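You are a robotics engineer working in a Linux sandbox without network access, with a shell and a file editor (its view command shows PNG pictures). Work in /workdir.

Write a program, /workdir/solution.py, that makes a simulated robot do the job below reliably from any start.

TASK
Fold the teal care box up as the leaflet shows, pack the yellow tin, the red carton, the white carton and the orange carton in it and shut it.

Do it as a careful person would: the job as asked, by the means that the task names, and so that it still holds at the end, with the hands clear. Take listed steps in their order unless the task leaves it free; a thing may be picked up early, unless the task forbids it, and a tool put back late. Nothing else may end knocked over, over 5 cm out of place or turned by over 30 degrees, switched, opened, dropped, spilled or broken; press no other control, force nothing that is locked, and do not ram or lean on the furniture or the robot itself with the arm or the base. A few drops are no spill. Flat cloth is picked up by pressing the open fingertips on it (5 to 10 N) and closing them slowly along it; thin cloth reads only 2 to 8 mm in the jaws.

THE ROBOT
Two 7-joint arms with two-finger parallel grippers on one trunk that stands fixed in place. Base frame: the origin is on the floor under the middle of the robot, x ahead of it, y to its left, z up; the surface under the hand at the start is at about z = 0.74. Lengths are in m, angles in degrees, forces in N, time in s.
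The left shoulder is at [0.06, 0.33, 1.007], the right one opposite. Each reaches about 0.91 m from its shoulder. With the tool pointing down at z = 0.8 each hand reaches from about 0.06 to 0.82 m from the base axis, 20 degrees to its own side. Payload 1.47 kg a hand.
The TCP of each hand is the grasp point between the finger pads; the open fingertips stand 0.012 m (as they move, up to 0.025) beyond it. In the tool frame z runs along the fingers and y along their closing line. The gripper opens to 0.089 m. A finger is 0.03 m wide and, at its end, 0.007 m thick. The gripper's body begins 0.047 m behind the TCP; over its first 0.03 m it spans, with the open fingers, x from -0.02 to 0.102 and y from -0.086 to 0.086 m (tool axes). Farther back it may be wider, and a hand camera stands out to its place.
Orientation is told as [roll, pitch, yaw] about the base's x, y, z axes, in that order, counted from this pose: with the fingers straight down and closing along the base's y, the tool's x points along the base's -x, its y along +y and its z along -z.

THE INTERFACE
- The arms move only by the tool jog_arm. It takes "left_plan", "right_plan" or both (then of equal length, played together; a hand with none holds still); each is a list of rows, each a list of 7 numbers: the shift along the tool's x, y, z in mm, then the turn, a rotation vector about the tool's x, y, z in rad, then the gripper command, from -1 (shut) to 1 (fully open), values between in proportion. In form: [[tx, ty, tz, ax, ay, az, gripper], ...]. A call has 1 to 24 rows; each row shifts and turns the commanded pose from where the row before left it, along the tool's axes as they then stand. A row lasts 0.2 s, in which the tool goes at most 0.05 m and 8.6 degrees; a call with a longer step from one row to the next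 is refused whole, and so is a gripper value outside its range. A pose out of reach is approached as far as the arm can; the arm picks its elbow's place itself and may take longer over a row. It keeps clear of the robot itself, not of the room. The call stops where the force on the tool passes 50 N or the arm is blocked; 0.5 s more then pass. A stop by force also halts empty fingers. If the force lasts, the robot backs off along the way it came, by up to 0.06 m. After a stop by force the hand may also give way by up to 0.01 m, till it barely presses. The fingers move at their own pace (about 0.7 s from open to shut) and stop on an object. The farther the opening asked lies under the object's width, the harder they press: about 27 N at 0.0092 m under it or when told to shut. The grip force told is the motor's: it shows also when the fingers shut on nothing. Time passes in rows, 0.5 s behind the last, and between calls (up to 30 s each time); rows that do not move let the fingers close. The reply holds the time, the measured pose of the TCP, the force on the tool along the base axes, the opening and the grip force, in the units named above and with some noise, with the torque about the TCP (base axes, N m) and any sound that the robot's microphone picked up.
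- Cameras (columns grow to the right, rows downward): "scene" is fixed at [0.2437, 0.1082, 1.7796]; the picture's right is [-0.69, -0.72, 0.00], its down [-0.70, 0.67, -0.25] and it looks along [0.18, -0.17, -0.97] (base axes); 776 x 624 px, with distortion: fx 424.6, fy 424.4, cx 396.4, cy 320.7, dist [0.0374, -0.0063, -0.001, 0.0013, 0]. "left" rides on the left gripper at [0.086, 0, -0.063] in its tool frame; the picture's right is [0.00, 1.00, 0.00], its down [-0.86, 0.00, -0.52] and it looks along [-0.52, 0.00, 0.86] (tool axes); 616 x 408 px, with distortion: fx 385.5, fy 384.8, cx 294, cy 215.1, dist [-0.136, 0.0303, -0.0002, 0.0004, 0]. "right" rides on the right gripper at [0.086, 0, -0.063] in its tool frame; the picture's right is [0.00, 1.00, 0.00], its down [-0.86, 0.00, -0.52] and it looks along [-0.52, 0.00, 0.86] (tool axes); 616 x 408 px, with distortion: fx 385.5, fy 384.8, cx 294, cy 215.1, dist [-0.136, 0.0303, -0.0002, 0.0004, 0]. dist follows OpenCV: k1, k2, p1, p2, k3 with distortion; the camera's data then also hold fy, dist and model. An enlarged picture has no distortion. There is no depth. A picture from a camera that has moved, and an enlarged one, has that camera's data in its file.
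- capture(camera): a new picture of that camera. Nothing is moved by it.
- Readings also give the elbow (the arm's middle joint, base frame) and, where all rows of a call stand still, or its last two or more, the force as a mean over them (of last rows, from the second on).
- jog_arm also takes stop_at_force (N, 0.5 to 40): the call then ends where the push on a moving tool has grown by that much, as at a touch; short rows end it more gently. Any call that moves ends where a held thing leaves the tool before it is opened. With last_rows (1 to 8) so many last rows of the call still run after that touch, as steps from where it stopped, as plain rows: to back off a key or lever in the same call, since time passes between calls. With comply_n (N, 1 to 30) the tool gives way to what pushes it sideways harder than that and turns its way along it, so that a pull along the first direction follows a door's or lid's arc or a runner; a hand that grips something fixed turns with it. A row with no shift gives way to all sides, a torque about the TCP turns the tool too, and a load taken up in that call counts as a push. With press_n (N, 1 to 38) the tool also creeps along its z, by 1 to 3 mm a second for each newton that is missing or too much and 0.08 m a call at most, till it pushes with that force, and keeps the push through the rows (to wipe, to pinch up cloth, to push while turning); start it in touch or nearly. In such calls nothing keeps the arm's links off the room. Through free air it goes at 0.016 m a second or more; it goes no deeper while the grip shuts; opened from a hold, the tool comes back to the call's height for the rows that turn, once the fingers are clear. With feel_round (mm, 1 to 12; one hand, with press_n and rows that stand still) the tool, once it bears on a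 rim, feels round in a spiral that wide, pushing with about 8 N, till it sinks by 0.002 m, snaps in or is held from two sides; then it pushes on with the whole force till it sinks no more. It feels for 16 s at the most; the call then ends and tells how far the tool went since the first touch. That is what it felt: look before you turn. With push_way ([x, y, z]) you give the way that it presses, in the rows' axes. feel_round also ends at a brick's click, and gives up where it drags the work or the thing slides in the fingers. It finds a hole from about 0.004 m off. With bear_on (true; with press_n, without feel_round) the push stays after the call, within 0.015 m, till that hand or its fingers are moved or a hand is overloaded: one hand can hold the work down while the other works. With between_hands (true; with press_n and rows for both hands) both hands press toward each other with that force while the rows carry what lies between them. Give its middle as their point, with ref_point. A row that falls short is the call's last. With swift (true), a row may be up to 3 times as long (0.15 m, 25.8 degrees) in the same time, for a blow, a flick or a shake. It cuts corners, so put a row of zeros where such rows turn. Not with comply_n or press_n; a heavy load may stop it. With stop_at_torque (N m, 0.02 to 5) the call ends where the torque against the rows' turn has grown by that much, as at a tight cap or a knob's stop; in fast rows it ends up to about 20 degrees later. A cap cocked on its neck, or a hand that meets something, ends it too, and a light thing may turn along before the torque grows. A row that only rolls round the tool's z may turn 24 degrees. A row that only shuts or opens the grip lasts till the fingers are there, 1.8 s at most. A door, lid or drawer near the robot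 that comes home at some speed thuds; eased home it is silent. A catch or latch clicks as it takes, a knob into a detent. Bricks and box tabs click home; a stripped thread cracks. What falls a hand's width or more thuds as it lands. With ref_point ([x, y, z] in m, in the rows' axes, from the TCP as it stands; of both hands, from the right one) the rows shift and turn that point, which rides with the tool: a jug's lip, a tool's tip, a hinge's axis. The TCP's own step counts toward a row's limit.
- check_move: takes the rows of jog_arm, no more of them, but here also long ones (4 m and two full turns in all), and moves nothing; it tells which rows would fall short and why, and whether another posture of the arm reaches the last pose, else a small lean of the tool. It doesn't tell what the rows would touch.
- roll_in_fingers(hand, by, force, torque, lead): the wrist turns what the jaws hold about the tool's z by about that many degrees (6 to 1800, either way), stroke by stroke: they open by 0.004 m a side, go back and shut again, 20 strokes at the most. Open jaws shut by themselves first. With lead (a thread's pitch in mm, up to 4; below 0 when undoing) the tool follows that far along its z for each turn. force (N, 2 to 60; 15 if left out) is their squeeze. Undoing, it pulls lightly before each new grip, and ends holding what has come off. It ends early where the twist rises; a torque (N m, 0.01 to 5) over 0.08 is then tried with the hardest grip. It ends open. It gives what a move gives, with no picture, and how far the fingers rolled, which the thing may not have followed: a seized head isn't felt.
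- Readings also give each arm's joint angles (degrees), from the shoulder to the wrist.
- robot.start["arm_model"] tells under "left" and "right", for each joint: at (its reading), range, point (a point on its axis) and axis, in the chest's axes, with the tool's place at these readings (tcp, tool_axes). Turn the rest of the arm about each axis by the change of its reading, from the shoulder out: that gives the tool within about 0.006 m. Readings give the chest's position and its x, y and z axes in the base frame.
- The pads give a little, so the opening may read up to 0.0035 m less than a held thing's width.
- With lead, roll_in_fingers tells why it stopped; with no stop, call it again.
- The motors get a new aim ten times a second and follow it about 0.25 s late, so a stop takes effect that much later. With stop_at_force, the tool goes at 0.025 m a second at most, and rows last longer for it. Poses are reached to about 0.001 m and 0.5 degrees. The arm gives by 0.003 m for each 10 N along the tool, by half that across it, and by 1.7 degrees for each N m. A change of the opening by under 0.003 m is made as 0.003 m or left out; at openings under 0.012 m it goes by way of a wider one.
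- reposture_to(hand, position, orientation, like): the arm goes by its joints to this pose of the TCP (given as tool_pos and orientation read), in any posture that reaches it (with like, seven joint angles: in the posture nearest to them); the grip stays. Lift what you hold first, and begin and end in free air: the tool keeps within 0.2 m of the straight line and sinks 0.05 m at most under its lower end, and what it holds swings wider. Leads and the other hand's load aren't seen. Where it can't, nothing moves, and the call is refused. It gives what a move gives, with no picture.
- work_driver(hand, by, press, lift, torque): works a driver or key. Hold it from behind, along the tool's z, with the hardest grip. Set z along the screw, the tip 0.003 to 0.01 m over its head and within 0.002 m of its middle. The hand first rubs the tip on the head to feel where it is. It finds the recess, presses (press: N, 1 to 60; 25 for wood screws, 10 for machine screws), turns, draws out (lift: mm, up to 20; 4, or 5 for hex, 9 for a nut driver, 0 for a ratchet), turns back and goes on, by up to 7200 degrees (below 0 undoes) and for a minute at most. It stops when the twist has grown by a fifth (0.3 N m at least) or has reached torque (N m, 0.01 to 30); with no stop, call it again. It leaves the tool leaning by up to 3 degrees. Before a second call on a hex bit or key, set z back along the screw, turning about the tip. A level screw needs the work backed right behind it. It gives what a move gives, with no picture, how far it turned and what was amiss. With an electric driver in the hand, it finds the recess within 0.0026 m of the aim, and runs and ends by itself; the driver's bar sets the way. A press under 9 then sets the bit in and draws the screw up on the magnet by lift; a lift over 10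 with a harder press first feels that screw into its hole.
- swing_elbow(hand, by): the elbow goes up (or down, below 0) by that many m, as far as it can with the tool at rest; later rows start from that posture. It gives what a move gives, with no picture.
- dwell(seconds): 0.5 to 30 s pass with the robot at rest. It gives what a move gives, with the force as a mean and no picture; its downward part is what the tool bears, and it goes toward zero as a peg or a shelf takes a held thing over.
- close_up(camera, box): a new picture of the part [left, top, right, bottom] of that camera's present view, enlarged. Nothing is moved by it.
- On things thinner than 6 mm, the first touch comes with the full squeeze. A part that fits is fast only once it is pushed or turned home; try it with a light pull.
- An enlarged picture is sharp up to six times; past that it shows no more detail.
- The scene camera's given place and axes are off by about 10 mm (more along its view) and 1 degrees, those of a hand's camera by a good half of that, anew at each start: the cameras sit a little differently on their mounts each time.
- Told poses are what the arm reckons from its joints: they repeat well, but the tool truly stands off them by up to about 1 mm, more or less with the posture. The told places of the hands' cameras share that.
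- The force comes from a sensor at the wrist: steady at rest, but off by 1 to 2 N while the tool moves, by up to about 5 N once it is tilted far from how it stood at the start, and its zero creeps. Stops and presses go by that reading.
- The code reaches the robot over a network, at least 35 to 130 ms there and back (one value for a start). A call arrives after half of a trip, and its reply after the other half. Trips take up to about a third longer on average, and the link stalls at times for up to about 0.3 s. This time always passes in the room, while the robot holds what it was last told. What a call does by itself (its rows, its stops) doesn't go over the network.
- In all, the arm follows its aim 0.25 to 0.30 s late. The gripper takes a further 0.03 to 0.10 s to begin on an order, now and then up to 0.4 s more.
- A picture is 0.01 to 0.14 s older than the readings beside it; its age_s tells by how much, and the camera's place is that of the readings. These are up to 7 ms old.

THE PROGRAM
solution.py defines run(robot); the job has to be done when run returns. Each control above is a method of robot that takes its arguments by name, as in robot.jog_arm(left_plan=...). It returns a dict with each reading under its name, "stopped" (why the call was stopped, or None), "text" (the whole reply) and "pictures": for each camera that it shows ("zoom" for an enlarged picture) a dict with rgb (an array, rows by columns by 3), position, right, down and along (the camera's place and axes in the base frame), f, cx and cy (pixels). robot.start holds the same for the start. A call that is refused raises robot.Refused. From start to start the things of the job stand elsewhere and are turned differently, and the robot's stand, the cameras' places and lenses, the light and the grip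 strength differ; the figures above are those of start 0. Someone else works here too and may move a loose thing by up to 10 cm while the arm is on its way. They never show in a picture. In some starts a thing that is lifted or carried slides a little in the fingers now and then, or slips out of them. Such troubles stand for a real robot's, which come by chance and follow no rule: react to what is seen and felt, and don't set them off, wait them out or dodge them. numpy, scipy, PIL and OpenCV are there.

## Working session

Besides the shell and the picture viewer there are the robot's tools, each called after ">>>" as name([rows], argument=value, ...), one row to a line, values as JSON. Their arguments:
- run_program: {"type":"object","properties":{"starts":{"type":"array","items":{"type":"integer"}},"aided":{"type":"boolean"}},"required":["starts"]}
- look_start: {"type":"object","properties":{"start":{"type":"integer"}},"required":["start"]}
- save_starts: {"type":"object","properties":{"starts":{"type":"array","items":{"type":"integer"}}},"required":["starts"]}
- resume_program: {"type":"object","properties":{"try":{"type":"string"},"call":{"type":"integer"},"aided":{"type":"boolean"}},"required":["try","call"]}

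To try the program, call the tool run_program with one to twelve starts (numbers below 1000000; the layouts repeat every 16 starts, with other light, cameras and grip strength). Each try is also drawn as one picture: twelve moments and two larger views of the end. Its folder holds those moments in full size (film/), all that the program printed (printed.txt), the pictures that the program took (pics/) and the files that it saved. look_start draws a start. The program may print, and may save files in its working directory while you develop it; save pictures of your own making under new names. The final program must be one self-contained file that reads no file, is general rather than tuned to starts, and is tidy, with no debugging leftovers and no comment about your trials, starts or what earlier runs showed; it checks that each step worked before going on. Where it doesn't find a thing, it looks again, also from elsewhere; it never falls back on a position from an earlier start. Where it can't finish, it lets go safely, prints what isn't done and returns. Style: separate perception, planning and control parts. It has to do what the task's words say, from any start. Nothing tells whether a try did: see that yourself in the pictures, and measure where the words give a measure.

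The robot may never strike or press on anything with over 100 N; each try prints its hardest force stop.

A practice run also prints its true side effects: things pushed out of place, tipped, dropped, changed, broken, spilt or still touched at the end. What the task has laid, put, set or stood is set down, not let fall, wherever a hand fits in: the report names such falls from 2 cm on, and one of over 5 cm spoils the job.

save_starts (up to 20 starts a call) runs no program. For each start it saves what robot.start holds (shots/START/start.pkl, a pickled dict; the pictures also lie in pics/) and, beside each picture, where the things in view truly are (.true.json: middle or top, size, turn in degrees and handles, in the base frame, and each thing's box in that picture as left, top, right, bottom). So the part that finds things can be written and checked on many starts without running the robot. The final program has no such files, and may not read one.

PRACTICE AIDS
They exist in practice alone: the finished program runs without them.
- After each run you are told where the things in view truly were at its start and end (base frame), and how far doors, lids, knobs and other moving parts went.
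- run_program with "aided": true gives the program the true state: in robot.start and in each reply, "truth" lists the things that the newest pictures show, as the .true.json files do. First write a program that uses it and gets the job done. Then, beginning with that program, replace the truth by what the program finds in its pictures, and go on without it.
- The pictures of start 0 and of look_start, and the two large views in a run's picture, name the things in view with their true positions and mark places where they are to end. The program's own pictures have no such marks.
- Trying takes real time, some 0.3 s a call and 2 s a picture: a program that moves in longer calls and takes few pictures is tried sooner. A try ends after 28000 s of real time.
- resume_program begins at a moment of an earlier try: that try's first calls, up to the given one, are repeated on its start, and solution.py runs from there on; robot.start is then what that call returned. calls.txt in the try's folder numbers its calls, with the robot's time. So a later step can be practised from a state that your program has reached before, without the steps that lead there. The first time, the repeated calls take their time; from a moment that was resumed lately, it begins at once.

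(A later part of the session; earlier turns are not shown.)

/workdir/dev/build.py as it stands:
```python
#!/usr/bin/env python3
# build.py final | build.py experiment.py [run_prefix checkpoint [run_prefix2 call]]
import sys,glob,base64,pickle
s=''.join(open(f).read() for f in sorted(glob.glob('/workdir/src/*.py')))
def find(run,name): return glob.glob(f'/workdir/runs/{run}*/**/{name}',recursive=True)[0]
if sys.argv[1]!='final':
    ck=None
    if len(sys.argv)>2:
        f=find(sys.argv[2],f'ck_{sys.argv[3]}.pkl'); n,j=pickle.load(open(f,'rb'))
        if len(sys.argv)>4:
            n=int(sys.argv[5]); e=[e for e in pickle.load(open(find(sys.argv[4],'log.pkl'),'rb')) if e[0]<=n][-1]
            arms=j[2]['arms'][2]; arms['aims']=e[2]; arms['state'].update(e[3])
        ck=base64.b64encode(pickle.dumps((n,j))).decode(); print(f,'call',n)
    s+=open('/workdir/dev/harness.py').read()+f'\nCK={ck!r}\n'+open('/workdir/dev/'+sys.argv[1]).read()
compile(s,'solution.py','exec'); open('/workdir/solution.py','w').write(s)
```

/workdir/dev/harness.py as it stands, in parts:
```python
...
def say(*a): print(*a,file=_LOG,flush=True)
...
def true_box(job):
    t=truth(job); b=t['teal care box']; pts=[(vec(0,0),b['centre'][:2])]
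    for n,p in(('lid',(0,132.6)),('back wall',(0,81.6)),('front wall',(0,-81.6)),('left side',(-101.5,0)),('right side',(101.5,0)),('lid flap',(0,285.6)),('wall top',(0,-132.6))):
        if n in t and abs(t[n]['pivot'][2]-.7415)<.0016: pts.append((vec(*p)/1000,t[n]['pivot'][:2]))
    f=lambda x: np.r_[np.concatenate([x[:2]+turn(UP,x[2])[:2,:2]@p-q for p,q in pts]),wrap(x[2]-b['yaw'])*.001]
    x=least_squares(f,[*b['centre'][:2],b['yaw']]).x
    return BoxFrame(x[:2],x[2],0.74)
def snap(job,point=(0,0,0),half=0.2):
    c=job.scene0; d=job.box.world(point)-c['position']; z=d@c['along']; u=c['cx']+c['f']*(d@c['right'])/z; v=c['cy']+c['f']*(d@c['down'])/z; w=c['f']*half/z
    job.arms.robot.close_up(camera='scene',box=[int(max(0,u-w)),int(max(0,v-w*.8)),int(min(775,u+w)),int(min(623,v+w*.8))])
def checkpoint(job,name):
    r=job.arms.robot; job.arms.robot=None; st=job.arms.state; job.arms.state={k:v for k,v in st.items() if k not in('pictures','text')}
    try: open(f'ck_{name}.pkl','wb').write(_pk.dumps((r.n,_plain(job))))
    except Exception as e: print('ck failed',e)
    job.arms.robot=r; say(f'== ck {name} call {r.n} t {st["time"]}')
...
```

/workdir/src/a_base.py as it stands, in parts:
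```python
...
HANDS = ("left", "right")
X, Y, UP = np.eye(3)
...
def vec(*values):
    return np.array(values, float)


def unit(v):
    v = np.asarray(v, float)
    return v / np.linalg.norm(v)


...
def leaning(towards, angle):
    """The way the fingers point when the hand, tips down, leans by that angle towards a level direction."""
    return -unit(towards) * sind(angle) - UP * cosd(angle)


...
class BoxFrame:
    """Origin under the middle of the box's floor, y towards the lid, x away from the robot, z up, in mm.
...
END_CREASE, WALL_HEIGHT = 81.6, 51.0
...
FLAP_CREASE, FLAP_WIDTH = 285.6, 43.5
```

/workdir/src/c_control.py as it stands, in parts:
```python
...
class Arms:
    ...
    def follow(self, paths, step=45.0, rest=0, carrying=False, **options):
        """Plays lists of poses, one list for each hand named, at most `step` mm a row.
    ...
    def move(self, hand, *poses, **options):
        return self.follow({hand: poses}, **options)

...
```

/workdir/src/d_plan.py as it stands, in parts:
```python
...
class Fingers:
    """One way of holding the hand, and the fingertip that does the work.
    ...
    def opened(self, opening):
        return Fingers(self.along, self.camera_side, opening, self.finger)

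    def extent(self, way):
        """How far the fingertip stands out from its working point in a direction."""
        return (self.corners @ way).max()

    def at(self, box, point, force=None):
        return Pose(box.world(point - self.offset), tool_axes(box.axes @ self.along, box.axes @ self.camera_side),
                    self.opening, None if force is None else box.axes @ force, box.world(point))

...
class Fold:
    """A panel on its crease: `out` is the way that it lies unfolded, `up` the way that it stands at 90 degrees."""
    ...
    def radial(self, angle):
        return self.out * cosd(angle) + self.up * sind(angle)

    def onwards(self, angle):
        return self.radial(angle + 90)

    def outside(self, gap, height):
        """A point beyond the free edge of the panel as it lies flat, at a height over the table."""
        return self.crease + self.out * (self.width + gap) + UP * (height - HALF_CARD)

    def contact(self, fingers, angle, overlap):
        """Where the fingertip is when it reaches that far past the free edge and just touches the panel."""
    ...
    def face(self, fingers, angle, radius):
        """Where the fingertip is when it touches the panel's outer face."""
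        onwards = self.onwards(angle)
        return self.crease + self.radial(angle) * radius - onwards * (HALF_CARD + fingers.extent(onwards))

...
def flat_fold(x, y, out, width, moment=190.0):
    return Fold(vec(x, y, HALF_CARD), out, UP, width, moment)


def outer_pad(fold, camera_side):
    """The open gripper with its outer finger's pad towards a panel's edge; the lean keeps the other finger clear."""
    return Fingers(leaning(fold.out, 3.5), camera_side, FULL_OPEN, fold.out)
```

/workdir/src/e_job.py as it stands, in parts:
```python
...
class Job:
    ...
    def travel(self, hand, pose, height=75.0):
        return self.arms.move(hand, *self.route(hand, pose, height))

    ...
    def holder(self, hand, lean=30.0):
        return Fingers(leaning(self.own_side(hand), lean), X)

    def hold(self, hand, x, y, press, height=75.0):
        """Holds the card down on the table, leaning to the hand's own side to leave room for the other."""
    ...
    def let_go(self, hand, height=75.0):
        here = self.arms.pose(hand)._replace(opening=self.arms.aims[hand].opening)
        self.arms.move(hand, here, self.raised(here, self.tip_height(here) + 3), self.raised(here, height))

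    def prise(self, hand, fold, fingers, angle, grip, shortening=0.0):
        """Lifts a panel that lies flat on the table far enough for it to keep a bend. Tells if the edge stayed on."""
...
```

View /workdir/runs/020_start3/film.png

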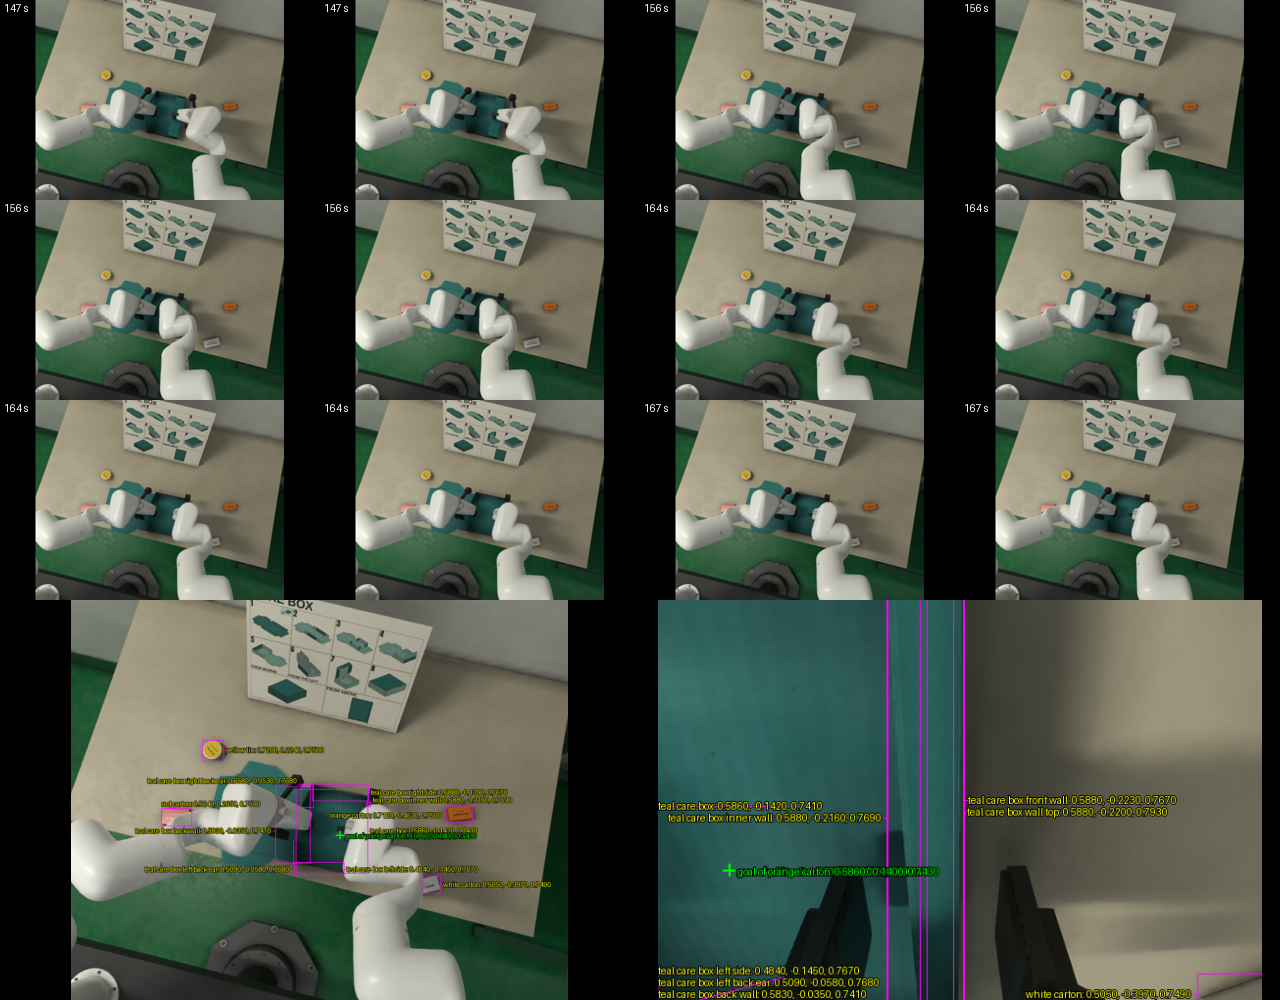

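```bash
cd /workdir && cat > dev/x6.py <<'EOF'
def experiment(job):
    a=job.arms; job.box=B=true_box(job); F,L=job.front_hand,job.lid_hand
    fg=Fingers(-UP,X,0)
    a.move(F,fg.opened(40).at(B,vec(0,-78.2,62)),fg.at(B,vec(0,-77,62)),rest=3)
    for f in (3,6,10,15,22):
        a.move(F,fg.at(B,vec(0,-77,54.5),-UP*f),step=4,rest=1)
    say([k for k in a.state]); say(a.state['text'][:1500])
    a.move(F,fg.at(B,vec(0,-77,70)),rest=3)
    a.move(F,Fingers(leaning(-Y,0),-Y,88.7).at(B,vec(0,-10,110)),rest=1)
    a.robot.capture(camera=F)
    checkpoint(job,'seated')
EOF
python3 dev/build.py x6.py 020 pinched 020 98
```

```text
/workdir/runs/020_start3/ck_pinched.pkl call 98
```

>>> resume_program(try="020_start3", call=98, aided=true)

```text
start 3: the program ran to its end; ended at 179 s after 9 calls; force stops 0; side effects: care box is still touched; picture: runs/021_start3/film.png
truly, at the start (base frame, m): teal care box middle [0.612, -0.19, 0.741], turned 3.0 degrees; yellow tin middle [0.72, 0.224, 0.75], turned 55.0 degrees; teal care box inside top [0.612, -0.188, 0.743], turned 3.0 degrees; red carton middle [0.524, 0.265, 0.75], turned 102.0 degrees; white carton middle [0.505, -0.397, 0.749], turned 117.0 degrees; orange carton middle [0.712, -0.453, 0.75], turned 111.0 degrees; teal care box left front ear middle [0.49, -0.304, 0.741], turned to -0.0 degrees (shut 90.0, open 0.0); teal care box inner wall middle [0.62, -0.354, 0.741], turned to -0.0 degrees (shut 90.0, open 0.0); teal care box wall top middle [0.619, -0.326, 0.741], turned to -0.0 degrees (shut 90.0, open 0.0); teal care box front wall middle [0.617, -0.297, 0.741], turned to -0.0 degrees (shut 90.0, open 0.0); teal care box left lid wing middle [0.485, 0.017, 0.741],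 turned to 0.0 degrees (shut 90.0, open 0.0); teal care box lid flap middle [0.597, 0.116, 0.741], turned to 0.0 degrees (shut 90.0, open 0.0); teal care box left side middle [0.485, -0.196, 0.741], turned to 0.0 degrees (shut 90.0, open 0.0); teal care box lid middle [0.602, 0.019, 0.741], turned to 0.0 degrees (shut 90.0, open 0.0); teal care box left back ear middle [0.48, -0.09, 0.741], turned to 0.0 degrees (shut 90.0, open 0.0); teal care box right front ear middle [0.744, -0.291, 0.741], turned to -0.0 degrees (shut 90.0, open 0.0)
truly, at the end (base frame, m): teal care box middle [0.586, -0.142, 0.741], turned 2.0 degrees; yellow tin middle [0.72, 0.224, 0.75], turned 55.0 degrees; teal care box inside top [0.586, -0.14, 0.743], turned 2.0 degrees; red carton middle [0.524, 0.265, 0.75], turned 102.0 degrees; white carton middle [0.505, -0.397, 0.749], turned 117.0 degrees; orange carton middle [0.712, -0.453, 0.75], turned 111.0 degrees; teal care box back wall middle [0.583, -0.034, 0.741], turned to 0.1 degrees (shut 90.0, open 0.0); teal care box left back ear middle [0.509, -0.058, 0.767], turned to 74.9 degrees (shut 90.0, open 0.0); teal care box right back ear middle [0.658, -0.053, 0.767], turned to 73.7 degrees (shut 90.0, open 0.0); teal care box wall top middle [0.588, -0.22, 0.793], turned to 83.1 degrees (shut 90.0, open 0.0); teal care box inner wall middle [0.588, -0.216, 0.768], turned to 96.0 degrees (shut 90.0, open 0.0); teal care box front wall middle [0.588, -0.223, 0.767], turned to 89.5 degrees (shut 90.0, open 0.0); teal care box left side middle [0.484, -0.145, 0.767], turned to 88.8 degrees (shut 90.0, open 0.0); teal care box right side middle [0.688, -0.139, 0.767], turned to 88.8 degrees (shut 90.0, open 0.0); teal care box lid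 middle [0.58, 0.067, 0.742], turned to -0.1 degrees (shut 90.0, open 0.0); teal care box right front ear middle [0.661, -0.218, 0.768], turned to 89.6 degrees (shut 90.0, open 0.0)
truly, parts that move: teal care box left front ear turns from 90 (shut) to 0 (open) degrees: -0 at the start, -0 to 101.8 on the way, 89.6 at the end; teal care box inner wall turns from 90 (shut) to 0 (open) degrees: -0 at the start, -0 to 108.2 on the way, 96 at the end; teal care box wall top turns from 90 (shut) to 0 (open) degrees: -0 at the start, -0 to 97.3 on the way, 83.1 at the end; teal care box front wall turns from 90 (shut) to 0 (open) degrees: -0 at the start, -0 to 91.3 on the way, 89.5 at the end; teal care box left lid wing turns from 90 (shut) to 0 (open) degrees: 0 at the start, 0 to 0 on the way, 0 at the end; teal care box lid flap turns from 90 (shut) to 0 (open) degrees: 0 at the start, 0 to 0 on the way, 0 at the end; teal care box left side turns from 90 (shut) to 0 (open) degrees: 0 at the start, 0 to 90.2 on the way, 88.8 at the end; teal care box lid turns from 90 (shut) to 0 (open) degrees: 0 at the start, -0.1 to 0 on the way, -0.1 at the end
```

```bash
cd /workdir && dev/l
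```

```text
/workdir/runs/021_start3
99 168s  |F [0.2 -75.8 62.3] F[0.2 -0.2 0.1] w0 | fw=90 iw=102 lbe=75 lfe=90 ls=89 rbe=74 rfe=90 rs=89 wt=77 d[0 0] 0
100 170s  |F [0.0 -76.2 54.6] F[0.1 0.4 2.9] w0 |
101 171s  |F [-0.0 -76.1 54.3] F[-0.5 -0.3 5.8] w0 | iw=98 wt=81
   ! ['heard: click, click']
102 172s  |F [-0.0 -76.1 54.1] F[-0.5 -0.4 8.4] w0 |
103 173s  |F [-0.0 -76.1 54.1] F[-0.0 -0.3 13.6] w0 |
104 174s  |F [-0.0 -76.0 53.8] F[-0.4 -0.4 20.3] w0 | iw=96 wt=83
['stopped', 'time', 'left_tool_pos', 'left_orientation', 'left_ft_force', 'left_ft_torque', 'left_gripper_width', 'left_grip_force', 'left_joint angles', 'left_elbow', 'right_tool_pos', 'right_orientation', 'right_ft_force', 'right_ft_torque', 'right_gripper_width', 'right_grip_force', 'right_joint angles', 'right_elbow', 'chest position', 'chest axes', 'truth', 'arm_model', "left joints allow a turn about the tool's z of", "right joints allow a turn about the tool's z of", 'stopped in row 6 (right hand)', 'stopped in row 1 (right hand)', 'left_mean force', 'right_mean force', 'text', 'pictures', 'heard']
time: 174.2
left_tool_pos: [0.5829, -0.0674, 0.7647]
left_orientation: [30.1, 0.3, -178.8]
left_ft_force: [2.5, -1.0, 18.9]
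left_ft_torque: [-0.24, 0.05, -0.04]
left_gripper_width: 0.0
left_grip_force: 16.7
left_joint angles: [13.3, 45.6, 22.7, 96.9, 23.0, 26.3, 9.1]
left_elbow: [0.292, 0.2538, 1.1771]
right_tool_pos: [0.588, -0.2176, 0.8184]
right_orientation: [0.3, -0.2, -178.5]
right_ft_force: [-0.4, -0.4, 20.3]
right_ft_torque: [0.01, 0.02, 0.02]
right_gripper_width: 0.0
right_grip_force: 17.1
right_joint angles: [17.4, 24.4, -5.7, 110.7, 2.9, 45.3, 8.5]
right_elbow: [0.2229, -0.2852, 1.252]
right joints allow a turn about the tool's z of: [200.0, -220.0]
chest position: [-0.0005, 0.0002, 1.007]
chest axes: [[1.0, 0.0, 0.0007], [0.0, 1.0, -0.0002], [-0.0007, 0.0002, 1.0]]
105 176s  |F [-0.1 -75.9 71.1] F[0.1 -0.2 0.3] w0 |
106 179s  |F [0.7 -8.9 110.6] F[0.3 -0.1 0.1] w89 |
== ck seated call 107 t 178.7
```

```bash
cd /workdir
cat > dev/x7.py <<'EOF'
def chain(x,b,th=None):
    back=flat_fold(x,END_CREASE,Y,51,220)
    lid=Fold(back.crease+back.radial(b)*51,Y,UP,153,210)
    if th is None: return lid
    return Fold(lid.crease+lid.radial(b+th)*153,Y,UP,43.5,200)
def experiment(job):
    a=job.arms; job.box=B=true_box(job); F,L=job.front_hand,job.lid_hand
    job.let_go(L,90)
    flap=flat_fold(-30,FLAP_CREASE,Y,FLAP_WIDTH)
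    fg=outer_pad(flap,X)
    a.move(L,fg.at(B,flap.outside(6,90)))
    job.hold(F,-30,20,20,90)
    say(job.prise(L,flap,fg,60,9))
    a.move(L,fg.at(B,flap.outside(10,45)))
    checkpoint(job,'prised')
    fg=Fingers(leaning(Y,25),X,0)
    a.move(L,fg.at(B,flap.outside(25,45)),fg.at(B,flap.outside(25,9)),rest=2)
    for b,th,f in((0,0,25),(5,4,27),(10,8,28),(18,14,28),(26,20,28),(34,26,28),(42,32,28)):
        fg=Fingers(leaning(Y,min(55,25+b*2)),X,0)
        a.move(L,fg.at(B,chain(-30,b,th).contact(fg,b+th+f,15)))
    for b,th,s in((48,32,130),(56,30,90),(66,27,55),(78,22,25),(85,18,8),(91,15,0)):
        lid=chain(-30,b)
        a.move(L,fg.at(B,lid.face(fg,b+th,s),lid.onwards(b+th)*220*b/90/(s+51)))
    checkpoint(job,'up'); snap(job)
    for b in (75,60,45,30):
        lid=chain(-30,b)
        a.move(L,fg.at(B,lid.face(fg,b+15,0)+Y*(b<40)*20+UP*(b<40)*5))
EOF
python3 dev/build.py x7.py 021 seated
```

```text
/workdir/runs/021_start3/ck_seated.pkl call 107
```

>>> resume_program(try="021_start3", call=107, aided=true)

```text
start 3: the program ran to its end; ended at 215 s after 28 calls; force stops 0; side effects: care box is still touched; picture: runs/022_start3/film.png
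truly, at the start (base frame, m): teal care box middle [0.612, -0.19, 0.741], turned 3.0 degrees; yellow tin middle [0.72, 0.224, 0.75], turned 55.0 degrees; teal care box inside top [0.612, -0.188, 0.743], turned 3.0 degrees; red carton middle [0.524, 0.265, 0.75], turned 102.0 degrees; white carton middle [0.505, -0.397, 0.749], turned 117.0 degrees; orange carton middle [0.712, -0.453, 0.75], turned 111.0 degrees; teal care box left front ear middle [0.49, -0.304, 0.741], turned to -0.0 degrees (shut 90.0, open 0.0); teal care box inner wall middle [0.62, -0.354, 0.741], turned to -0.0 degrees (shut 90.0, open 0.0); teal care box wall top middle [0.619, -0.326, 0.741], turned to -0.0 degrees (shut 90.0, open 0.0); teal care box front wall middle [0.617, -0.297, 0.741], turned to -0.0 degrees (shut 90.0, open 0.0); teal care box left lid wing middle [0.485, 0.017, 0.741], turned to 0.0 degrees (shut 90.0, open 0.0); teal care box lid flap middle [0.597, 0.116, 0.741], turned to 0.0 degrees (shut 90.0, open 0.0); teal care box left side middle [0.485, -0.196, 0.741], turned to 0.0 degrees (shut 90.0, open 0.0); teal care box lid middle [0.602, 0.019, 0.741], turned to 0.0 degrees (shut 90.0, open 0.0); teal care box left back ear middle [0.48, -0.09, 0.741], turned to 0.0 degrees (shut 90.0, open 0.0); teal care box right front ear middle [0.744, -0.291, 0.741], turned to -0.0 degrees (shut 90.0, open 0.0)
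truly, at the end (base frame, m): teal care box middle [0.587, -0.15, 0.741], turned 2.0 degrees; yellow tin middle [0.72, 0.224, 0.75], turned 55.0 degrees; teal care box inside top [0.587, -0.148, 0.743], turned 2.0 degrees; white carton middle [0.505, -0.397, 0.749], turned 117.0 degrees; orange carton middle [0.712, -0.453, 0.75], turned 111.0 degrees; teal care box lid middle [0.581, 0.059, 0.742], turned to -0.1 degrees (shut 90.0, open 0.0); teal care box left side middle [0.485, -0.153, 0.767], turned to 88.8 degrees (shut 90.0, open 0.0); teal care box left back ear middle [0.51, -0.067, 0.767], turned to 74.8 degrees (shut 90.0, open 0.0); teal care box back wall middle [0.584, -0.043, 0.742], turned to 0.1 degrees (shut 90.0, open 0.0); teal care box inner wall middle [0.59, -0.225, 0.768], turned to 96.0 degrees (shut 90.0, open 0.0); teal care box left lid wing middle [0.464, 0.059, 0.742], turned to 0.3 degrees (shut 90.0, open 0.0); teal care box front wall middle [0.59, -0.232, 0.767], turned to 89.5 degrees (shut 90.0, open 0.0); teal care box wall top middle [0.59, -0.228, 0.793], turned to 83.1 degrees (shut 90.0, open 0.0); teal care box left front ear middle [0.517, -0.231, 0.768], turned to 89.6 degrees (shut 90.0, open 0.0); teal care box right back ear middle [0.659, -0.061, 0.767], turned to 73.5 degrees (shut 90.0, open 0.0); teal care box lid flap middle [0.578, 0.157, 0.742], turned to 1.0 degrees (shut 90.0, open 0.0)
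truly, parts that move: teal care box left front ear turns from 90 (shut) to 0 (open) degrees: -0 at the start, -0 to 89.6 on the way, 89.6 at the end; teal care box inner wall turns from 90 (shut) to 0 (open) degrees: -0 at the start, -0 to 101.8 on the way, 96 at the end; teal care box wall top turns from 90 (shut) to 0 (open) degrees: -0 at the start, -0 to 83.1 on the way, 83.1 at the end; teal care box front wall turns from 90 (shut) to 0 (open) degrees: -0 at the start, -0 to 89.6 on the way, 89.5 at the end; teal care box left lid wing turns from 90 (shut) to 0 (open) degrees: 0 at the start, 0 to 0.3 on the way, 0.3 at the end; teal care box lid flap turns from 90 (shut) to 0 (open) degrees: 0 at the start, 0 to 12.2 on the way, 1 at the end; teal care box left side turns from 90 (shut) to 0 (open) degrees: 0 at the start, 0 to 88.8 on the way, 88.8 at the end; teal care box lid turns from 90 (shut) to 0 (open) degrees: 0 at the start, -0.2 to 7.1 on the way, -0.1 at the end
```

```bash
cd /workdir && dev/l
```

```text
/workdir/runs/022_start3
108 180s let_go |L [-0.9 62.4 89.4] F[0.9 0.7 0.4] w0 | fw=90 iw=96 lbe=75 lfe=90 ls=89 rbe=74 rs=89 wt=83 d[0 0] 0
109 183s  |L [-29.5 290.1 92.1] F[0.2 0.3 0.4] w89 |
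110 186s hold |F [-29.1 20.5 8.9] F[0.1 -0.1 0.4] w0 |
111 188s hold |F [-29.3 20.1 3.3] F[0.4 -1.2 18.0] w0 |
112 190s prise |L [-29.3 290.4 6.2] F[0.4 0.5 -0.1] w89 |
113 191s prise |L [-29.4 291.7 2.2] F[-1.6 0.9 4.9] w89 |
114 192s prise |L [-28.9 283.6 2.9] F[0.7 7.8 4.7] w89 |
115 194s prise |L [-28.6 269.6 35.6] F[0.2 17.6 2.6] w89 | lid=7 flap=12 d[1 -10] 0
True
116 195s  |L [-30.7 293.5 46.8] F[-0.5 -0.3 -0.1] w89 | lid=-0 flap=1 d[1 -9] 0
== ck prised call 116 t 195.3
117 197s  |L [-29.0 354.1 8.3] F[0.6 0.3 0.0] w0 |
118 198s  |L [-28.2 332.3 1.7] F[-0.2 3.7 5.0] w0 |
119 200s  |L [-30.4 321.7 33.3] F[0.8 0.4 0.2] w0 |
120 201s  |L [-29.8 308.0 67.1] F[0.6 0.1 0.3] w0 |
121 202s  |L [-30.1 282.4 118.4] F[0.9 0.9 0.4] w0 | d[1 -8] 0
122 203s  |L [-30.6 246.6 158.1] F[1.0 0.4 0.2] w0 |
123 204s  |L [-30.1 205.0 189.3] F[0.5 0.7 0.1] w0 |
124 205s  |L [-30.2 158.7 210.4] F[1.0 0.9 -0.2] w0 |
125 207s  |L [-30.2 142.1 166.5] F[1.4 0.8 0.4] w0 |
126 208s  |L [-30.1 119.5 133.0] F[1.1 0.5 0.3] w0 |
127 209s  |L [-30.2 101.6 103.0] F[0.7 0.6 0.1] w0 |
128 210s  |L [-31.0 89.1 76.1] F[1.1 0.5 0.6] w0 |
129 211s  |L [-30.9 84.6 60.6] F[1.3 0.8 0.0] w0 |
130 212s  |L [-31.4 80.2 53.2] F[1.1 0.7 -0.1] w0 |
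== ck up call 130 t 211.6
132 213s  |L [-29.2 98.8 50.5] F[1.3 0.8 0.2] w0 |
133 213s  |L [-29.9 111.9 44.1] F[1.3 0.7 -0.1] w0 |
134 214s  |L [-30.1 125.8 32.6] F[1.4 0.8 0.0] w0 |
135 215s  |L [-29.8 155.4 22.8] F[0.8 0.7 0.1] w0 |
```

```bash
cd /workdir
cat > dev/x7.py <<'EOF'
def chain(x,b,th=None):
    back=flat_fold(x,END_CREASE,Y,51,220)
    lid=Fold(back.crease+back.radial(b)*51,Y,UP,153,210)
    if th is None: return lid
    return Fold(lid.crease+lid.radial(b+th)*153,Y,UP,43.5,200)
def experiment(job):
    a=job.arms; job.box=B=true_box(job); F,L=job.front_hand,job.lid_hand
    job.let_go(L,90)
    T=BoxFrame((0.455+0.115,B.origin[1]),0,0.74)
    fg={h:job.holder(h,15) for h in HANDS}; pt={F:vec(-30,0,3.4),L:vec(-30,220,3.4)}
    a.follow({h:[fg[h].at(B,pt[h]+UP*80),fg[h].at(B,pt[h]+UP*4)] for h in HANDS})
    a.follow({h:[fg[h].at(B,pt[h]),fg[h].at(B,pt[h],-UP*8)] for h in HANDS},step=6)
    job.box=T
    a.follow({h:[fg[h].at(T,pt[h],-UP*8+vec(-3,0,0))] for h in HANDS},step=4)
    a.follow({h:[fg[h].at(T,pt[h]+UP*2),fg[h].at(T,pt[h]+UP*80)] for h in HANDS})
    job.box=B=true_box(job); say(B.origin*1000,B.yaw)
    fg=job.holder(F,35); top=vec(0,-79,54.5+fg.extent(-UP))
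    a.move(F,fg.at(B,top+UP*8)); a.move(F,fg.at(B,top),fg.at(B,top,-UP*15),step=5)
    checkpoint(job,'pinned')
    fg=Fingers(leaning(-X,40),Y,0)
    job.travel(L,fg.at(B,vec(-155,215,-14)),40)
    a.move(L,fg.at(B,vec(-132,215,-14)))
    a.move(L,fg.at(B,vec(-128,214,6)))
    for b,th,s,x in((10,5,80,-118),(20,11,80,-112),(32,18,75,-108),(45,24,70,-100)):
        lid=chain(x,b); fg=Fingers(leaning(unit(-X*(45-b)+Y*(b-10)),45),Y*(45-b)+X*(b-10),0)
        a.move(L,fg.at(B,lid.face(fg,b+th,s)))
    for b,th,s,x in((56,26,55,-70),(66,24,35,-40),(78,20,15,-10),(85,18,5,0),(91,15,0,0)):
        lid=chain(x,b)
        a.move(L,fg.at(B,lid.face(fg,b+th,s),lid.onwards(b+th)*220*b/90/(s+51)))
    checkpoint(job,'up'); snap(job)
    for b in (75,60,45):
        lid=chain(0,b)
        a.move(L,fg.at(B,lid.face(fg,b+15,0)))
    a.move(L,fg.at(B,vec(0,230,40)),rest=3)
    checkpoint(job,'released'); snap(job)
EOF
python3 dev/build.py x7.py 021 seated
```

```text
/workdir/runs/021_start3/ck_seated.pkl call 107
```

>>> resume_program(try="021_start3", call=107, aided=true)

```text
start 3: the program ran to its end; ended at 211 s after 25 calls; force stops 0; side effects: none; picture: runs/023_start3/film.png
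truly, at the start (base frame, m): teal care box middle [0.612, -0.19, 0.741], turned 3.0 degrees; yellow tin middle [0.72, 0.224, 0.75], turned 55.0 degrees; teal care box inside top [0.612, -0.188, 0.743], turned 3.0 degrees; red carton middle [0.524, 0.265, 0.75], turned 102.0 degrees; white carton middle [0.505, -0.397, 0.749], turned 117.0 degrees; orange carton middle [0.712, -0.453, 0.75], turned 111.0 degrees; teal care box left front ear middle [0.49, -0.304, 0.741], turned to -0.0 degrees (shut 90.0, open 0.0); teal care box inner wall middle [0.62, -0.354, 0.741], turned to -0.0 degrees (shut 90.0, open 0.0); teal care box wall top middle [0.619, -0.326, 0.741], turned to -0.0 degrees (shut 90.0, open 0.0); teal care box front wall middle [0.617, -0.297, 0.741], turned to -0.0 degrees (shut 90.0, open 0.0); teal care box left lid wing middle [0.485, 0.017, 0.741], turned to 0.0 degrees (shut 90.0, open 0.0); teal care box lid flap middle [0.597, 0.116, 0.741], turned to 0.0 degrees (shut 90.0, open 0.0); teal care box left side middle [0.485, -0.196, 0.741], turned to 0.0 degrees (shut 90.0, open 0.0); teal care box lid middle [0.602, 0.019, 0.741], turned to 0.0 degrees (shut 90.0, open 0.0); teal care box left back ear middle [0.48, -0.09, 0.741], turned to 0.0 degrees (shut 90.0, open 0.0); teal care box right front ear middle [0.744, -0.291, 0.741], turned to -0.0 degrees (shut 90.0, open 0.0)
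truly, at the end (base frame, m): teal care box middle [0.588, -0.128, 0.742], turned -7.0 degrees; yellow tin middle [0.72, 0.224, 0.75], turned 55.0 degrees; teal care box inside top [0.588, -0.127, 0.743], turned -7.0 degrees; red carton middle [0.524, 0.265, 0.75], turned 102.0 degrees; white carton middle [0.505, -0.397, 0.749], turned 117.0 degrees; orange carton middle [0.712, -0.453, 0.75], turned 111.0 degrees; teal care box wall top middle [0.578, -0.206, 0.793], turned to 83.1 degrees (shut 90.0, open 0.0); teal care box front wall middle [0.578, -0.209, 0.767], turned to 89.5 degrees (shut 90.0, open 0.0); teal care box inner wall middle [0.579, -0.202, 0.768], turned to 96.0 degrees (shut 90.0, open 0.0); teal care box lid middle [0.615, 0.079, 0.741], turned to 0.1 degrees (shut 90.0, open 0.0); teal care box left front ear middle [0.506, -0.197, 0.768], turned to 89.6 degrees (shut 90.0, open 0.0); teal care box right front ear middle [0.65, -0.215, 0.768], turned to 89.6 degrees (shut 90.0, open 0.0); teal care box left lid wing middle [0.499, 0.097, 0.742], turned to 1.3 degrees (shut 90.0, open 0.0); teal care box lid flap middle [0.627, 0.176, 0.742], turned to 0.1 degrees (shut 90.0, open 0.0); teal care box back wall middle [0.602, -0.022, 0.742], turned to -0.1 degrees (shut 90.0, open 0.0); teal care box left back ear middle [0.525, -0.034, 0.768], turned to 74.8 degrees (shut 90.0, open 0.0)
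truly, parts that move: teal care box left front ear turns from 90 (shut) to 0 (open) degrees: -0 at the start, -0 to 89.6 on the way, 89.6 at the end; teal care box inner wall turns from 90 (shut) to 0 (open) degrees: -0 at the start, -0 to 96 on the way, 96 at the end; teal care box wall top turns from 90 (shut) to 0 (open) degrees: -0 at the start, -0 to 83.1 on the way, 83.1 at the end; teal care box front wall turns from 90 (shut) to 0 (open) degrees: -0 at the start, -0 to 89.5 on the way, 89.5 at the end; teal care box left lid wing turns from 90 (shut) to 0 (open) degrees: 0 at the start, 0 to 1.7 on the way, 1.3 at the end; teal care box lid flap turns from 90 (shut) to 0 (open) degrees: 0 at the start, 0 to 0.2 on the way, 0.1 at the end; teal care box left side turns from 90 (shut) to 0 (open) degrees: 0 at the start, 0 to 88.9 on the way, 88.9 at the end; teal care box lid turns from 90 (shut) to 0 (open) degrees: 0 at the start, -0.1 to 0.5 on the way, 0.1 at the end
```

```bash
cd /workdir && dev/l
```

```text
/workdir/runs/023_start3
108 180s let_go |L [-0.9 62.4 89.6] F[0.9 0.7 0.4] w0 | fw=90 iw=96 lbe=75 ls=89 rbe=74 rs=89 wt=83 d[0 0] 0
109 184s  |L [-29.9 220.1 6.2] F[0.3 0.1 0.4] w0 |F [-29.5 0.2 7.2] F[0.1 -0.2 0.0] w0 |
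110 185s  |L [-29.7 219.7 3.3] F[1.8 -0.7 7.4] w0 |F [-29.6 0.2 3.1] F[-0.8 -0.7 7.7] w0 |
111 187s  |L [-29.7 220.2 3.0] F[4.0 1.3 8.2] w0 |F [-29.3 0.2 3.0] F[3.5 -1.5 7.2] w0 | d[6 1] 1
112 188s  |L [-29.5 220.0 82.7] F[0.4 0.1 0.5] w0 |F [-29.6 0.7 83.3] F[-0.1 -0.2 -0.1] w0 | d[5 1] 1
[ 575.4 -140.9  740. ] 1.1957408051055438
113 189s  |F [0.4 -78.0 65.3] F[-0.1 -0.5 -0.3] w0 | d[0 0] 0
114 191s  |F [0.2 -78.0 54.7] F[-0.3 -0.7 12.3] w0 |
== ck pinned call 114 t 191.1
115 195s  |L [-155.2 215.4 -15.0] F[0.5 0.5 0.3] w0 |
116 196s  |L [-132.6 215.8 -15.5] F[-1.2 0.8 0.0] w0 | d[3 2] -2
117 196s  |L [-129.0 214.5 5.3] F[-0.9 1.0 0.1] w0 | bw=2 lw=2 d[5 4] -3 tilt3
118 197s  |L [-118.5 214.6 10.0] F[0.0 0.5 0.3] w0 | d[7 6] -4 tilt5
119 198s  |L [-112.8 210.3 39.5] F[0.1 0.8 -0.2] w0 | bw=1 d[10 8] -6 tilt9
120 200s  |L [-109.0 188.1 72.6] F[0.5 0.1 -0.1] w0 | d[13 13] -8
121 202s  |L [-100.6 151.9 98.5] F[0.4 0.6 -0.2] w0 |
122 202s  |L [-70.1 122.8 96.6] F[1.2 0.4 0.2] w0 |
123 203s  |L [-40.8 105.1 82.7] F[1.2 0.4 0.3] w0 |
124 204s  |L [-11.1 92.3 65.5] F[1.1 0.8 -0.4] w0 |
125 205s  |L [-1.8 85.6 57.2] F[0.8 0.6 0.0] w0 |
126 206s  |L [-2.2 80.4 52.5] F[0.9 0.5 0.3] w0 |
== ck up call 126 t 205.9
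128 207s  |L [-0.9 98.7 49.9] F[1.0 0.8 0.3] w0 | lfe=90 rfe=90
129 208s  |L [-1.3 114.3 43.2] F[0.8 0.5 0.0] w0 |
130 209s  |L [-1.4 126.8 31.1] F[0.8 0.6 -0.1] w0 |
131 211s  |L [-0.6 229.8 39.8] F[1.0 0.7 0.1] w0 |
== ck released call 131 t 210.7
```

```bash
cd /workdir
cat > dev/x7.py <<'EOF'
def chain(x,b,th=None):
    back=flat_fold(x,END_CREASE,Y,51,220)
    lid=Fold(back.crease+back.radial(b)*51,Y,UP,153,210)
    if th is None: return lid
    return Fold(lid.crease+lid.radial(b+th)*153,Y,UP,43.5,200)
def experiment(job):
    a=job.arms; job.box=B=true_box(job); F,L=job.front_hand,job.lid_hand
    job.hold(F,-30,5,18)
    checkpoint(job,'pinned')
    fg=Fingers(leaning(-X,40),Y,0)
    job.travel(L,fg.at(B,vec(-155,215,-14)),40)
    a.move(L,fg.at(B,vec(-132,215,-14)))
    a.move(L,fg.at(B,vec(-128,214,6)))
    for b,th,s,x in((10,5,80,-118),(20,11,80,-112),(32,18,75,-108),(45,24,70,-100)):
        lid=chain(x,b); fg=Fingers(leaning(unit(-X*(45-b)+Y*(b-10)),45),Y*(45-b)+X*(b-10),0)
        a.move(L,fg.at(B,lid.face(fg,b+th,s)))
    for b,th,s,x in((56,26,55,-70),(66,24,35,-40),(78,20,15,-10),(85,18,5,0),(91,15,0,0)):
        lid=chain(x,b)
        a.move(L,fg.at(B,lid.face(fg,b+th,s),lid.onwards(b+th)*220*b/90/(s+51)))
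    checkpoint(job,'up'); snap(job)
    for b in (75,60,45):
        lid=chain(0,b)
        a.move(L,fg.at(B,lid.face(fg,b+15,0)))
    a.move(L,fg.at(B,vec(0,230,40)),rest=3)
    checkpoint(job,'released'); snap(job)
EOF
python3 dev/build.py x7.py 023 pinned 023 112
```

```text
/workdir/runs/023_start3/ck_pinned.pkl call 112
```

>>> resume_program(try="023_start3", call=112, aided=true)

```text
start 3: the program ran to its end; ended at 210 s after 20 calls; force stops 0; side effects: care box is still touched; picture: runs/024_start3/film.png
truly, at the start (base frame, m): teal care box middle [0.612, -0.19, 0.741], turned 3.0 degrees; yellow tin middle [0.72, 0.224, 0.75], turned 55.0 degrees; teal care box inside top [0.612, -0.188, 0.743], turned 3.0 degrees; red carton middle [0.524, 0.265, 0.75], turned 102.0 degrees; white carton middle [0.505, -0.397, 0.749], turned 117.0 degrees; orange carton middle [0.712, -0.453, 0.75], turned 111.0 degrees; teal care box left front ear middle [0.49, -0.304, 0.741], turned to -0.0 degrees (shut 90.0, open 0.0); teal care box inner wall middle [0.62, -0.354, 0.741], turned to -0.0 degrees (shut 90.0, open 0.0); teal care box wall top middle [0.619, -0.326, 0.741], turned to -0.0 degrees (shut 90.0, open 0.0); teal care box front wall middle [0.617, -0.297, 0.741], turned to -0.0 degrees (shut 90.0, open 0.0); teal care box left lid wing middle [0.485, 0.017, 0.741], turned to 0.0 degrees (shut 90.0, open 0.0); teal care box lid flap middle [0.597, 0.116, 0.741], turned to 0.0 degrees (shut 90.0, open 0.0); teal care box left side middle [0.485, -0.196, 0.741], turned to 0.0 degrees (shut 90.0, open 0.0); teal care box lid middle [0.602, 0.019, 0.741], turned to 0.0 degrees (shut 90.0, open 0.0); teal care box left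 back ear middle [0.48, -0.09, 0.741], turned to 0.0 degrees (shut 90.0, open 0.0); teal care box right front ear middle [0.744, -0.291, 0.741], turned to -0.0 degrees (shut 90.0, open 0.0)
truly, at the end (base frame, m): teal care box middle [0.58, -0.151, 0.741], turned -5.0 degrees; yellow tin middle [0.72, 0.224, 0.75], turned 55.0 degrees; teal care box inside top [0.58, -0.149, 0.743], turned -5.0 degrees; red carton middle [0.524, 0.265, 0.75], turned 102.0 degrees; white carton middle [0.505, -0.397, 0.749], turned 117.0 degrees; orange carton middle [0.712, -0.453, 0.75], turned 111.0 degrees; teal care box left side middle [0.478, -0.142, 0.767], turned to 88.8 degrees (shut 90.0, open 0.0); teal care box inner wall middle [0.574, -0.225, 0.768], turned to 96.0 degrees (shut 90.0, open 0.0); teal care box front wall middle [0.573, -0.232, 0.767], turned to 89.5 degrees (shut 90.0, open 0.0); teal care box wall top middle [0.573, -0.229, 0.793], turned to 83.1 degrees (shut 90.0, open 0.0); teal care box lid middle [0.594, 0.02, 0.808], turned to 59.4 degrees (shut 90.0, open 0.0); teal care box left back ear middle [0.512, -0.059, 0.768], turned to 75.1 degrees (shut 90.0, open 0.0); teal care box lid flap middle [0.598, 0.07, 0.892], turned to 0.2 degrees (shut 90.0, open 0.0); teal care box back wall middle [0.588, -0.044, 0.741], turned to 0.1 degrees (shut 90.0, open 0.0); teal care box left lid wing middle [0.477, 0.031, 0.811], turned to 1.4 degrees (shut 90.0, open 0.0); teal care box right front ear middle [0.646, -0.235, 0.768], turned to 89.9 degrees (shut 90.0, open 0.0)
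truly, parts that move: teal care box left front ear turns from 90 (shut) to 0 (open) degrees: -0 at the start, -0 to -0 on the way, -0 at the end; teal care box inner wall turns from 90 (shut) to 0 (open) degrees: -0 at the start, -0 to 96 on the way, 96 at the end; teal care box wall top turns from 90 (shut) to 0 (open) degrees: -0 at the start, -0 to 83.1 on the way, 83.1 at the end; teal care box front wall turns from 90 (shut) to 0 (open) degrees: -0 at the start, -0 to 89.5 on the way, 89.5 at the end; teal care box left lid wing turns from 90 (shut) to 0 (open) degrees: 0 at the start, 0 to 12.2 on the way, 1.4 at the end; teal care box lid flap turns from 90 (shut) to 0 (open) degrees: 0 at the start, 0 to 0.2 on the way, 0.2 at the end; teal care box left side turns from 90 (shut) to 0 (open) degrees: 0 at the start, 0 to 88.9 on the way, 88.8 at the end; teal care box lid turns from 90 (shut) to 0 (open) degrees: 0 at the start, -0.1 to 128.4 on the way, 59.4 at the end
```

```bash
cd /workdir && dev/l
```

```text
/workdir/runs/024_start3
113 190s hold |F [-29.7 5.8 7.7] F[-0.2 -0.5 -0.2] w0 | fw=90 iw=96 lbe=75 ls=89 rs=89 wt=83 d[0 -3] 0
114 191s hold |F [-29.3 6.6 3.5] F[1.2 1.2 16.5] w0 | rbe=74
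== ck pinned call 114 t 191.1
115 194s  |L [-155.5 216.1 -15.2] F[0.3 0.2 0.1] w0 |
116 195s  |L [-133.3 216.0 -15.5] F[-3.3 0.6 -0.2] w0 | bw=2 d[1 -5] -1
117 196s  |L [-129.7 214.0 4.3] F[-3.2 0.3 -1.1] w0 | bw=8 lw=3 lid=4 d[2 -5] -2
118 197s  |L [-119.9 215.4 9.0] F[-3.6 1.4 -1.0] w0 | lid=6 d[2 -7] -3
119 198s  |L [-113.9 211.1 37.2] F[-2.2 0.4 -2.7] w0 | bw=13 lw=10 lid=16 d[3 -7] -4
120 200s  |L [-110.4 189.3 70.3] F[-2.7 1.3 -3.7] w0 | lw=12 lid=37 d[4 -8] -6
121 201s  |L [-100.6 152.8 98.2] F[1.0 1.7 -0.5] w0 | lw=4 lid=67 d[4 -10] -6
122 202s  |L [-70.9 123.8 96.5] F[0.8 2.3 0.6] w0 | bw=12 lw=2 lid=86
123 203s  |L [-41.1 105.6 83.4] F[0.1 1.4 1.2] w0 | bw=9 lid=101
124 204s  |L [-12.0 93.1 66.5] F[0.4 1.3 0.9] w0 | bw=7 lid=114
125 205s  |L [-2.4 85.9 57.1] F[0.5 1.4 1.3] w0 | bw=5 lid=124
126 206s  |L [-2.3 81.4 53.4] F[0.4 2.6 1.8] w0 | lbe=79 lid=128 rbe=79
== ck up call 126 t 205.6
128 207s  |L [-1.1 99.5 50.1] F[1.2 1.2 1.1] w0 | bw=2 lbe=75 lid=119 rbe=74
129 207s  |L [-0.8 114.5 43.4] F[1.5 1.6 1.0] w0 | lid=108
130 208s  |L [-1.3 128.2 31.1] F[0.8 1.4 0.6] w0 | bw=1 lid=92 rfe=90
131 210s  |L [-0.8 230.0 39.4] F[1.2 0.3 -0.1] w0 | lid=59
== ck released call 131 t 210.2
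```

```bash
cd /workdir
for r in 015 016 017 018 019; do echo "== $r"; sed -n '/^def experiment/,$p' runs/${r}_start3/solution.py | cut -c1-260; done; cat runs/018_start3/log.txt | cut -c1-170
```

```text
== 015
def experiment(job):
    a=job.arms; job.box=B=true_box(job); F,L=job.front_hand,job.lid_hand
    ch=flat_fold(0,-END_CREASE,-Y,107.1); pad=outer_pad(ch,X)
    say(job.prise(F,ch,pad,55,5,4))
    fg=Fingers(leaning(-Y,20),X,48,Y)
    a.move(F,pad.at(B,ch.outside(-15,95)),pad.at(B,ch.outside(15,95)))
    a.move(F,fg.at(B,ch.outside(25,95)),fg.at(B,ch.outside(25,26)))
    checkpoint(job,'prised')
    p=ch.folding(B,fg,22,100,15)
    for i in range(0,len(p),3): a.move(F,*p[i:i+3])
    look(job,L)
    roll=Fold(vec(0,-78.2,54),UP,Y,49,190)
    for ph in(30,45,60,75,90,105,120,135,150,165):
        lean=np.interp(ph,[85,125],[20,0]); fg=Fingers(leaning(-Y,lean),X,48,Y)
        pt=roll.face(fg,ph,36)
        if ph>=85: fg=fg.opened((pt[1]+83.6)/cosd(lean))
        a.move(F,fg.at(B,pt,roll.push(ph,36)*(ph<100) -UP*3*(ph>=100)))
        if ph in(60,90,120,150): look(job,L)
    fg=Fingers(-UP,X,0)
    a.move(F,fg.at(B,vec(0,-78.2,18)),rest=3); look(job,L)
    checkpoint(job,'pinched')
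    a.move(F,fg.opened(40).at(B,vec(0,-78.2,20)),rest=3); look(job,L)
== 016
def experiment(job):
    a=job.arms; job.box=B=true_box(job); F,L=job.front_hand,job.lid_hand
    ch=flat_fold(0,-136,-Y,52.7)
    for lean,grip,angs in((3.5,8,(4,8,14,20)),(12,8,(4,8,14,20)),(3.5,10,(70,))):
        pad=Fingers(leaning(-Y,lean),X,88.7,-Y)
        job.travel(F,pad.at(B,ch.outside(6,4)),height=20)
        a.move(F,pad.at(B,ch.outside(6,-.5),-UP*3),step=6); h=job.tip(F,pad)[2]
        a.move(F,pad.at(B,ch.outside(0,h),-UP*2+Y*grip),step=5); c=job.tip(F,pad); say(c)
        last=0
        for an in angs:
            a.move(F,*[pad.at(B,c-ch.out*ch.width+ch.radial(t)*ch.width,-ch.radial(t)*grip+ch.push(t,ch.width)*min(1,t/40)) for t in arc(last,an,7)[1:]]); last=an
            e=edge(job); p=job.tip(F,pad); say('     ',an,e[0],f'edge {e[1]:.1f} {e[2]:.1f} pad {p[1]:.1f} {p[2]:.1f}')
        a.move(F,pad.at(B,job.tip(F,pad)-Y*35),pad.at(B,ch.outside(20,10)))
== 017
def experiment(job):
    a=job.arms; job.box=B=true_box(job); F,L=job.front_hand,job.lid_hand
    ch=flat_fold(0,-END_CREASE,-Y,103)
    fg=Fingers(leaning(-Y,20),X,30,Y)
    a.move(F,fg.at(B,ch.outside(30,30)),fg.at(B,ch.outside(25,13)))
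    p=ch.folding(B,fg,12,104,15)
    for i in range(0,len(p),2): a.move(F,*p[i:i+2])
    snap(job,(0,-80,30),.15)
    roll=Fold(vec(0,-78.2,54),UP,Y,49,190)
    for ph in(45,60,75,90,105,120,135,150,165):
        lean=np.interp(ph,[85,125],[20,0]); fg=Fingers(leaning(-Y,lean),X,48,Y)
        pt=roll.face(fg,ph,36)
        if ph>=85: fg=fg.opened((pt[1]+83.6)/cosd(lean))
        a.move(F,fg.at(B,pt,roll.push(ph,36)*(ph<100) -UP*3*(ph>=100)))
        if ph in(60,90,120,150): a.robot.capture(camera=F)
    fg=Fingers(-UP,X,0)
    a.move(F,fg.at(B,vec(0,-78.2,18)),rest=3)
    checkpoint(job,'pinched')
    a.move(F,fg.opened(40).at(B,vec(0,-78.2,20)),rest=3); a.robot.capture(camera=F)
== 018
def experiment(job):
    a=job.arms; job.box=B=true_box(job); F,L=job.front_hand,job.lid_hand
    a.loads=dict(a.aims); a.loads[L]=job.holder(L).at(B,job.tip(L,job.holder(L)),-UP*18)
    roll=Fold(vec(0,-78.2,54),UP,Y,49,190)
    path=[]
    for ph in(105,115,125,135,145,155):
        lean=np.interp(ph,[85,125],[20,0]); fg=Fingers(leaning(-Y,lean),X,48,Y); r=np.interp(ph,[100,145],[36,45])
        pt=roll.face(fg,ph,r); fg=fg.opened((pt[1]+83.6)/cosd(lean)); say(ph,pt,fg.opening)
        path.append(fg.at(B,pt,-UP*np.interp(ph,[105,125,155],[7,6,0])))
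    a.move(F,*path)
    fg=Fingers(-UP,X,0)
    a.move(F,fg.at(B,vec(0,-78.2,12)),rest=3)
    a.move(F,fg.at(B,vec(0,-78.2,15)),rest=1)
    checkpoint(job,'pinched')
    a.move(F,fg.opened(30).at(B,vec(0,-78.2,15)),rest=3); a.robot.capture(camera=F)
== 019
def experiment(job):
    a=job.arms; job.box=B=true_box(job); F,L=job.front_hand,job.lid_hand
    a.loads=dict(a.aims); a.loads[L]=job.holder(L).at(B,job.tip(L,job.holder(L)),-UP*18)
    for lean in(0,6,12,18,24,12,0):
        w=a.opening(F); fg=Fingers(leaning(-Y,lean),X,w,-Y)
        a.move(F,fg.at(B,vec(0,-83.6,15),-UP*1-Y*2)._replace(opening=0.),rest=1); say(lean,a.state[F+'_grip_force'],a.state[F+'_ft_torque'])
    fg=Fingers(-UP,X,0)
    a.move(F,fg.opened(40).at(B,vec(0,-78.2,15)),rest=3); a.robot.capture(camera=F)
105 [  0.  -42.1  45.9] 42.1681125207739
115 [  0.  -42.2  38.9] 41.537995701347796
125 [  0.  -43.8  31.7] 39.84559847037522
135 [  0.  -46.7  24.7] 36.86625176280136
145 [  0.  -51.2  18. ] 32.43966770223055
155 [  0.  -57.8  13.9] 25.777283458886444
87 151s  |F [0.0 -70.0 16.1] F[0.2 0.2 4.8] w27 | fw=90 iw=56 lbe=75 lfe=90 ls=90 rbe=74 rfe=90 rs=90 wt=97 d[0 0] 0
88 153s  |F [0.2 -72.7 15.0] F[-0.5 5.8 7.3] w22 | iw=68 wt=93
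89 154s  |F [0.2 -73.0 15.1] F[-0.2 4.8 3.1] w22 |
== ck pinched call 89 t 153.7
90 156s  |F [-0.5 -75.8 14.8] F[1.0 3.2 0.5] w31 | wt=90
```

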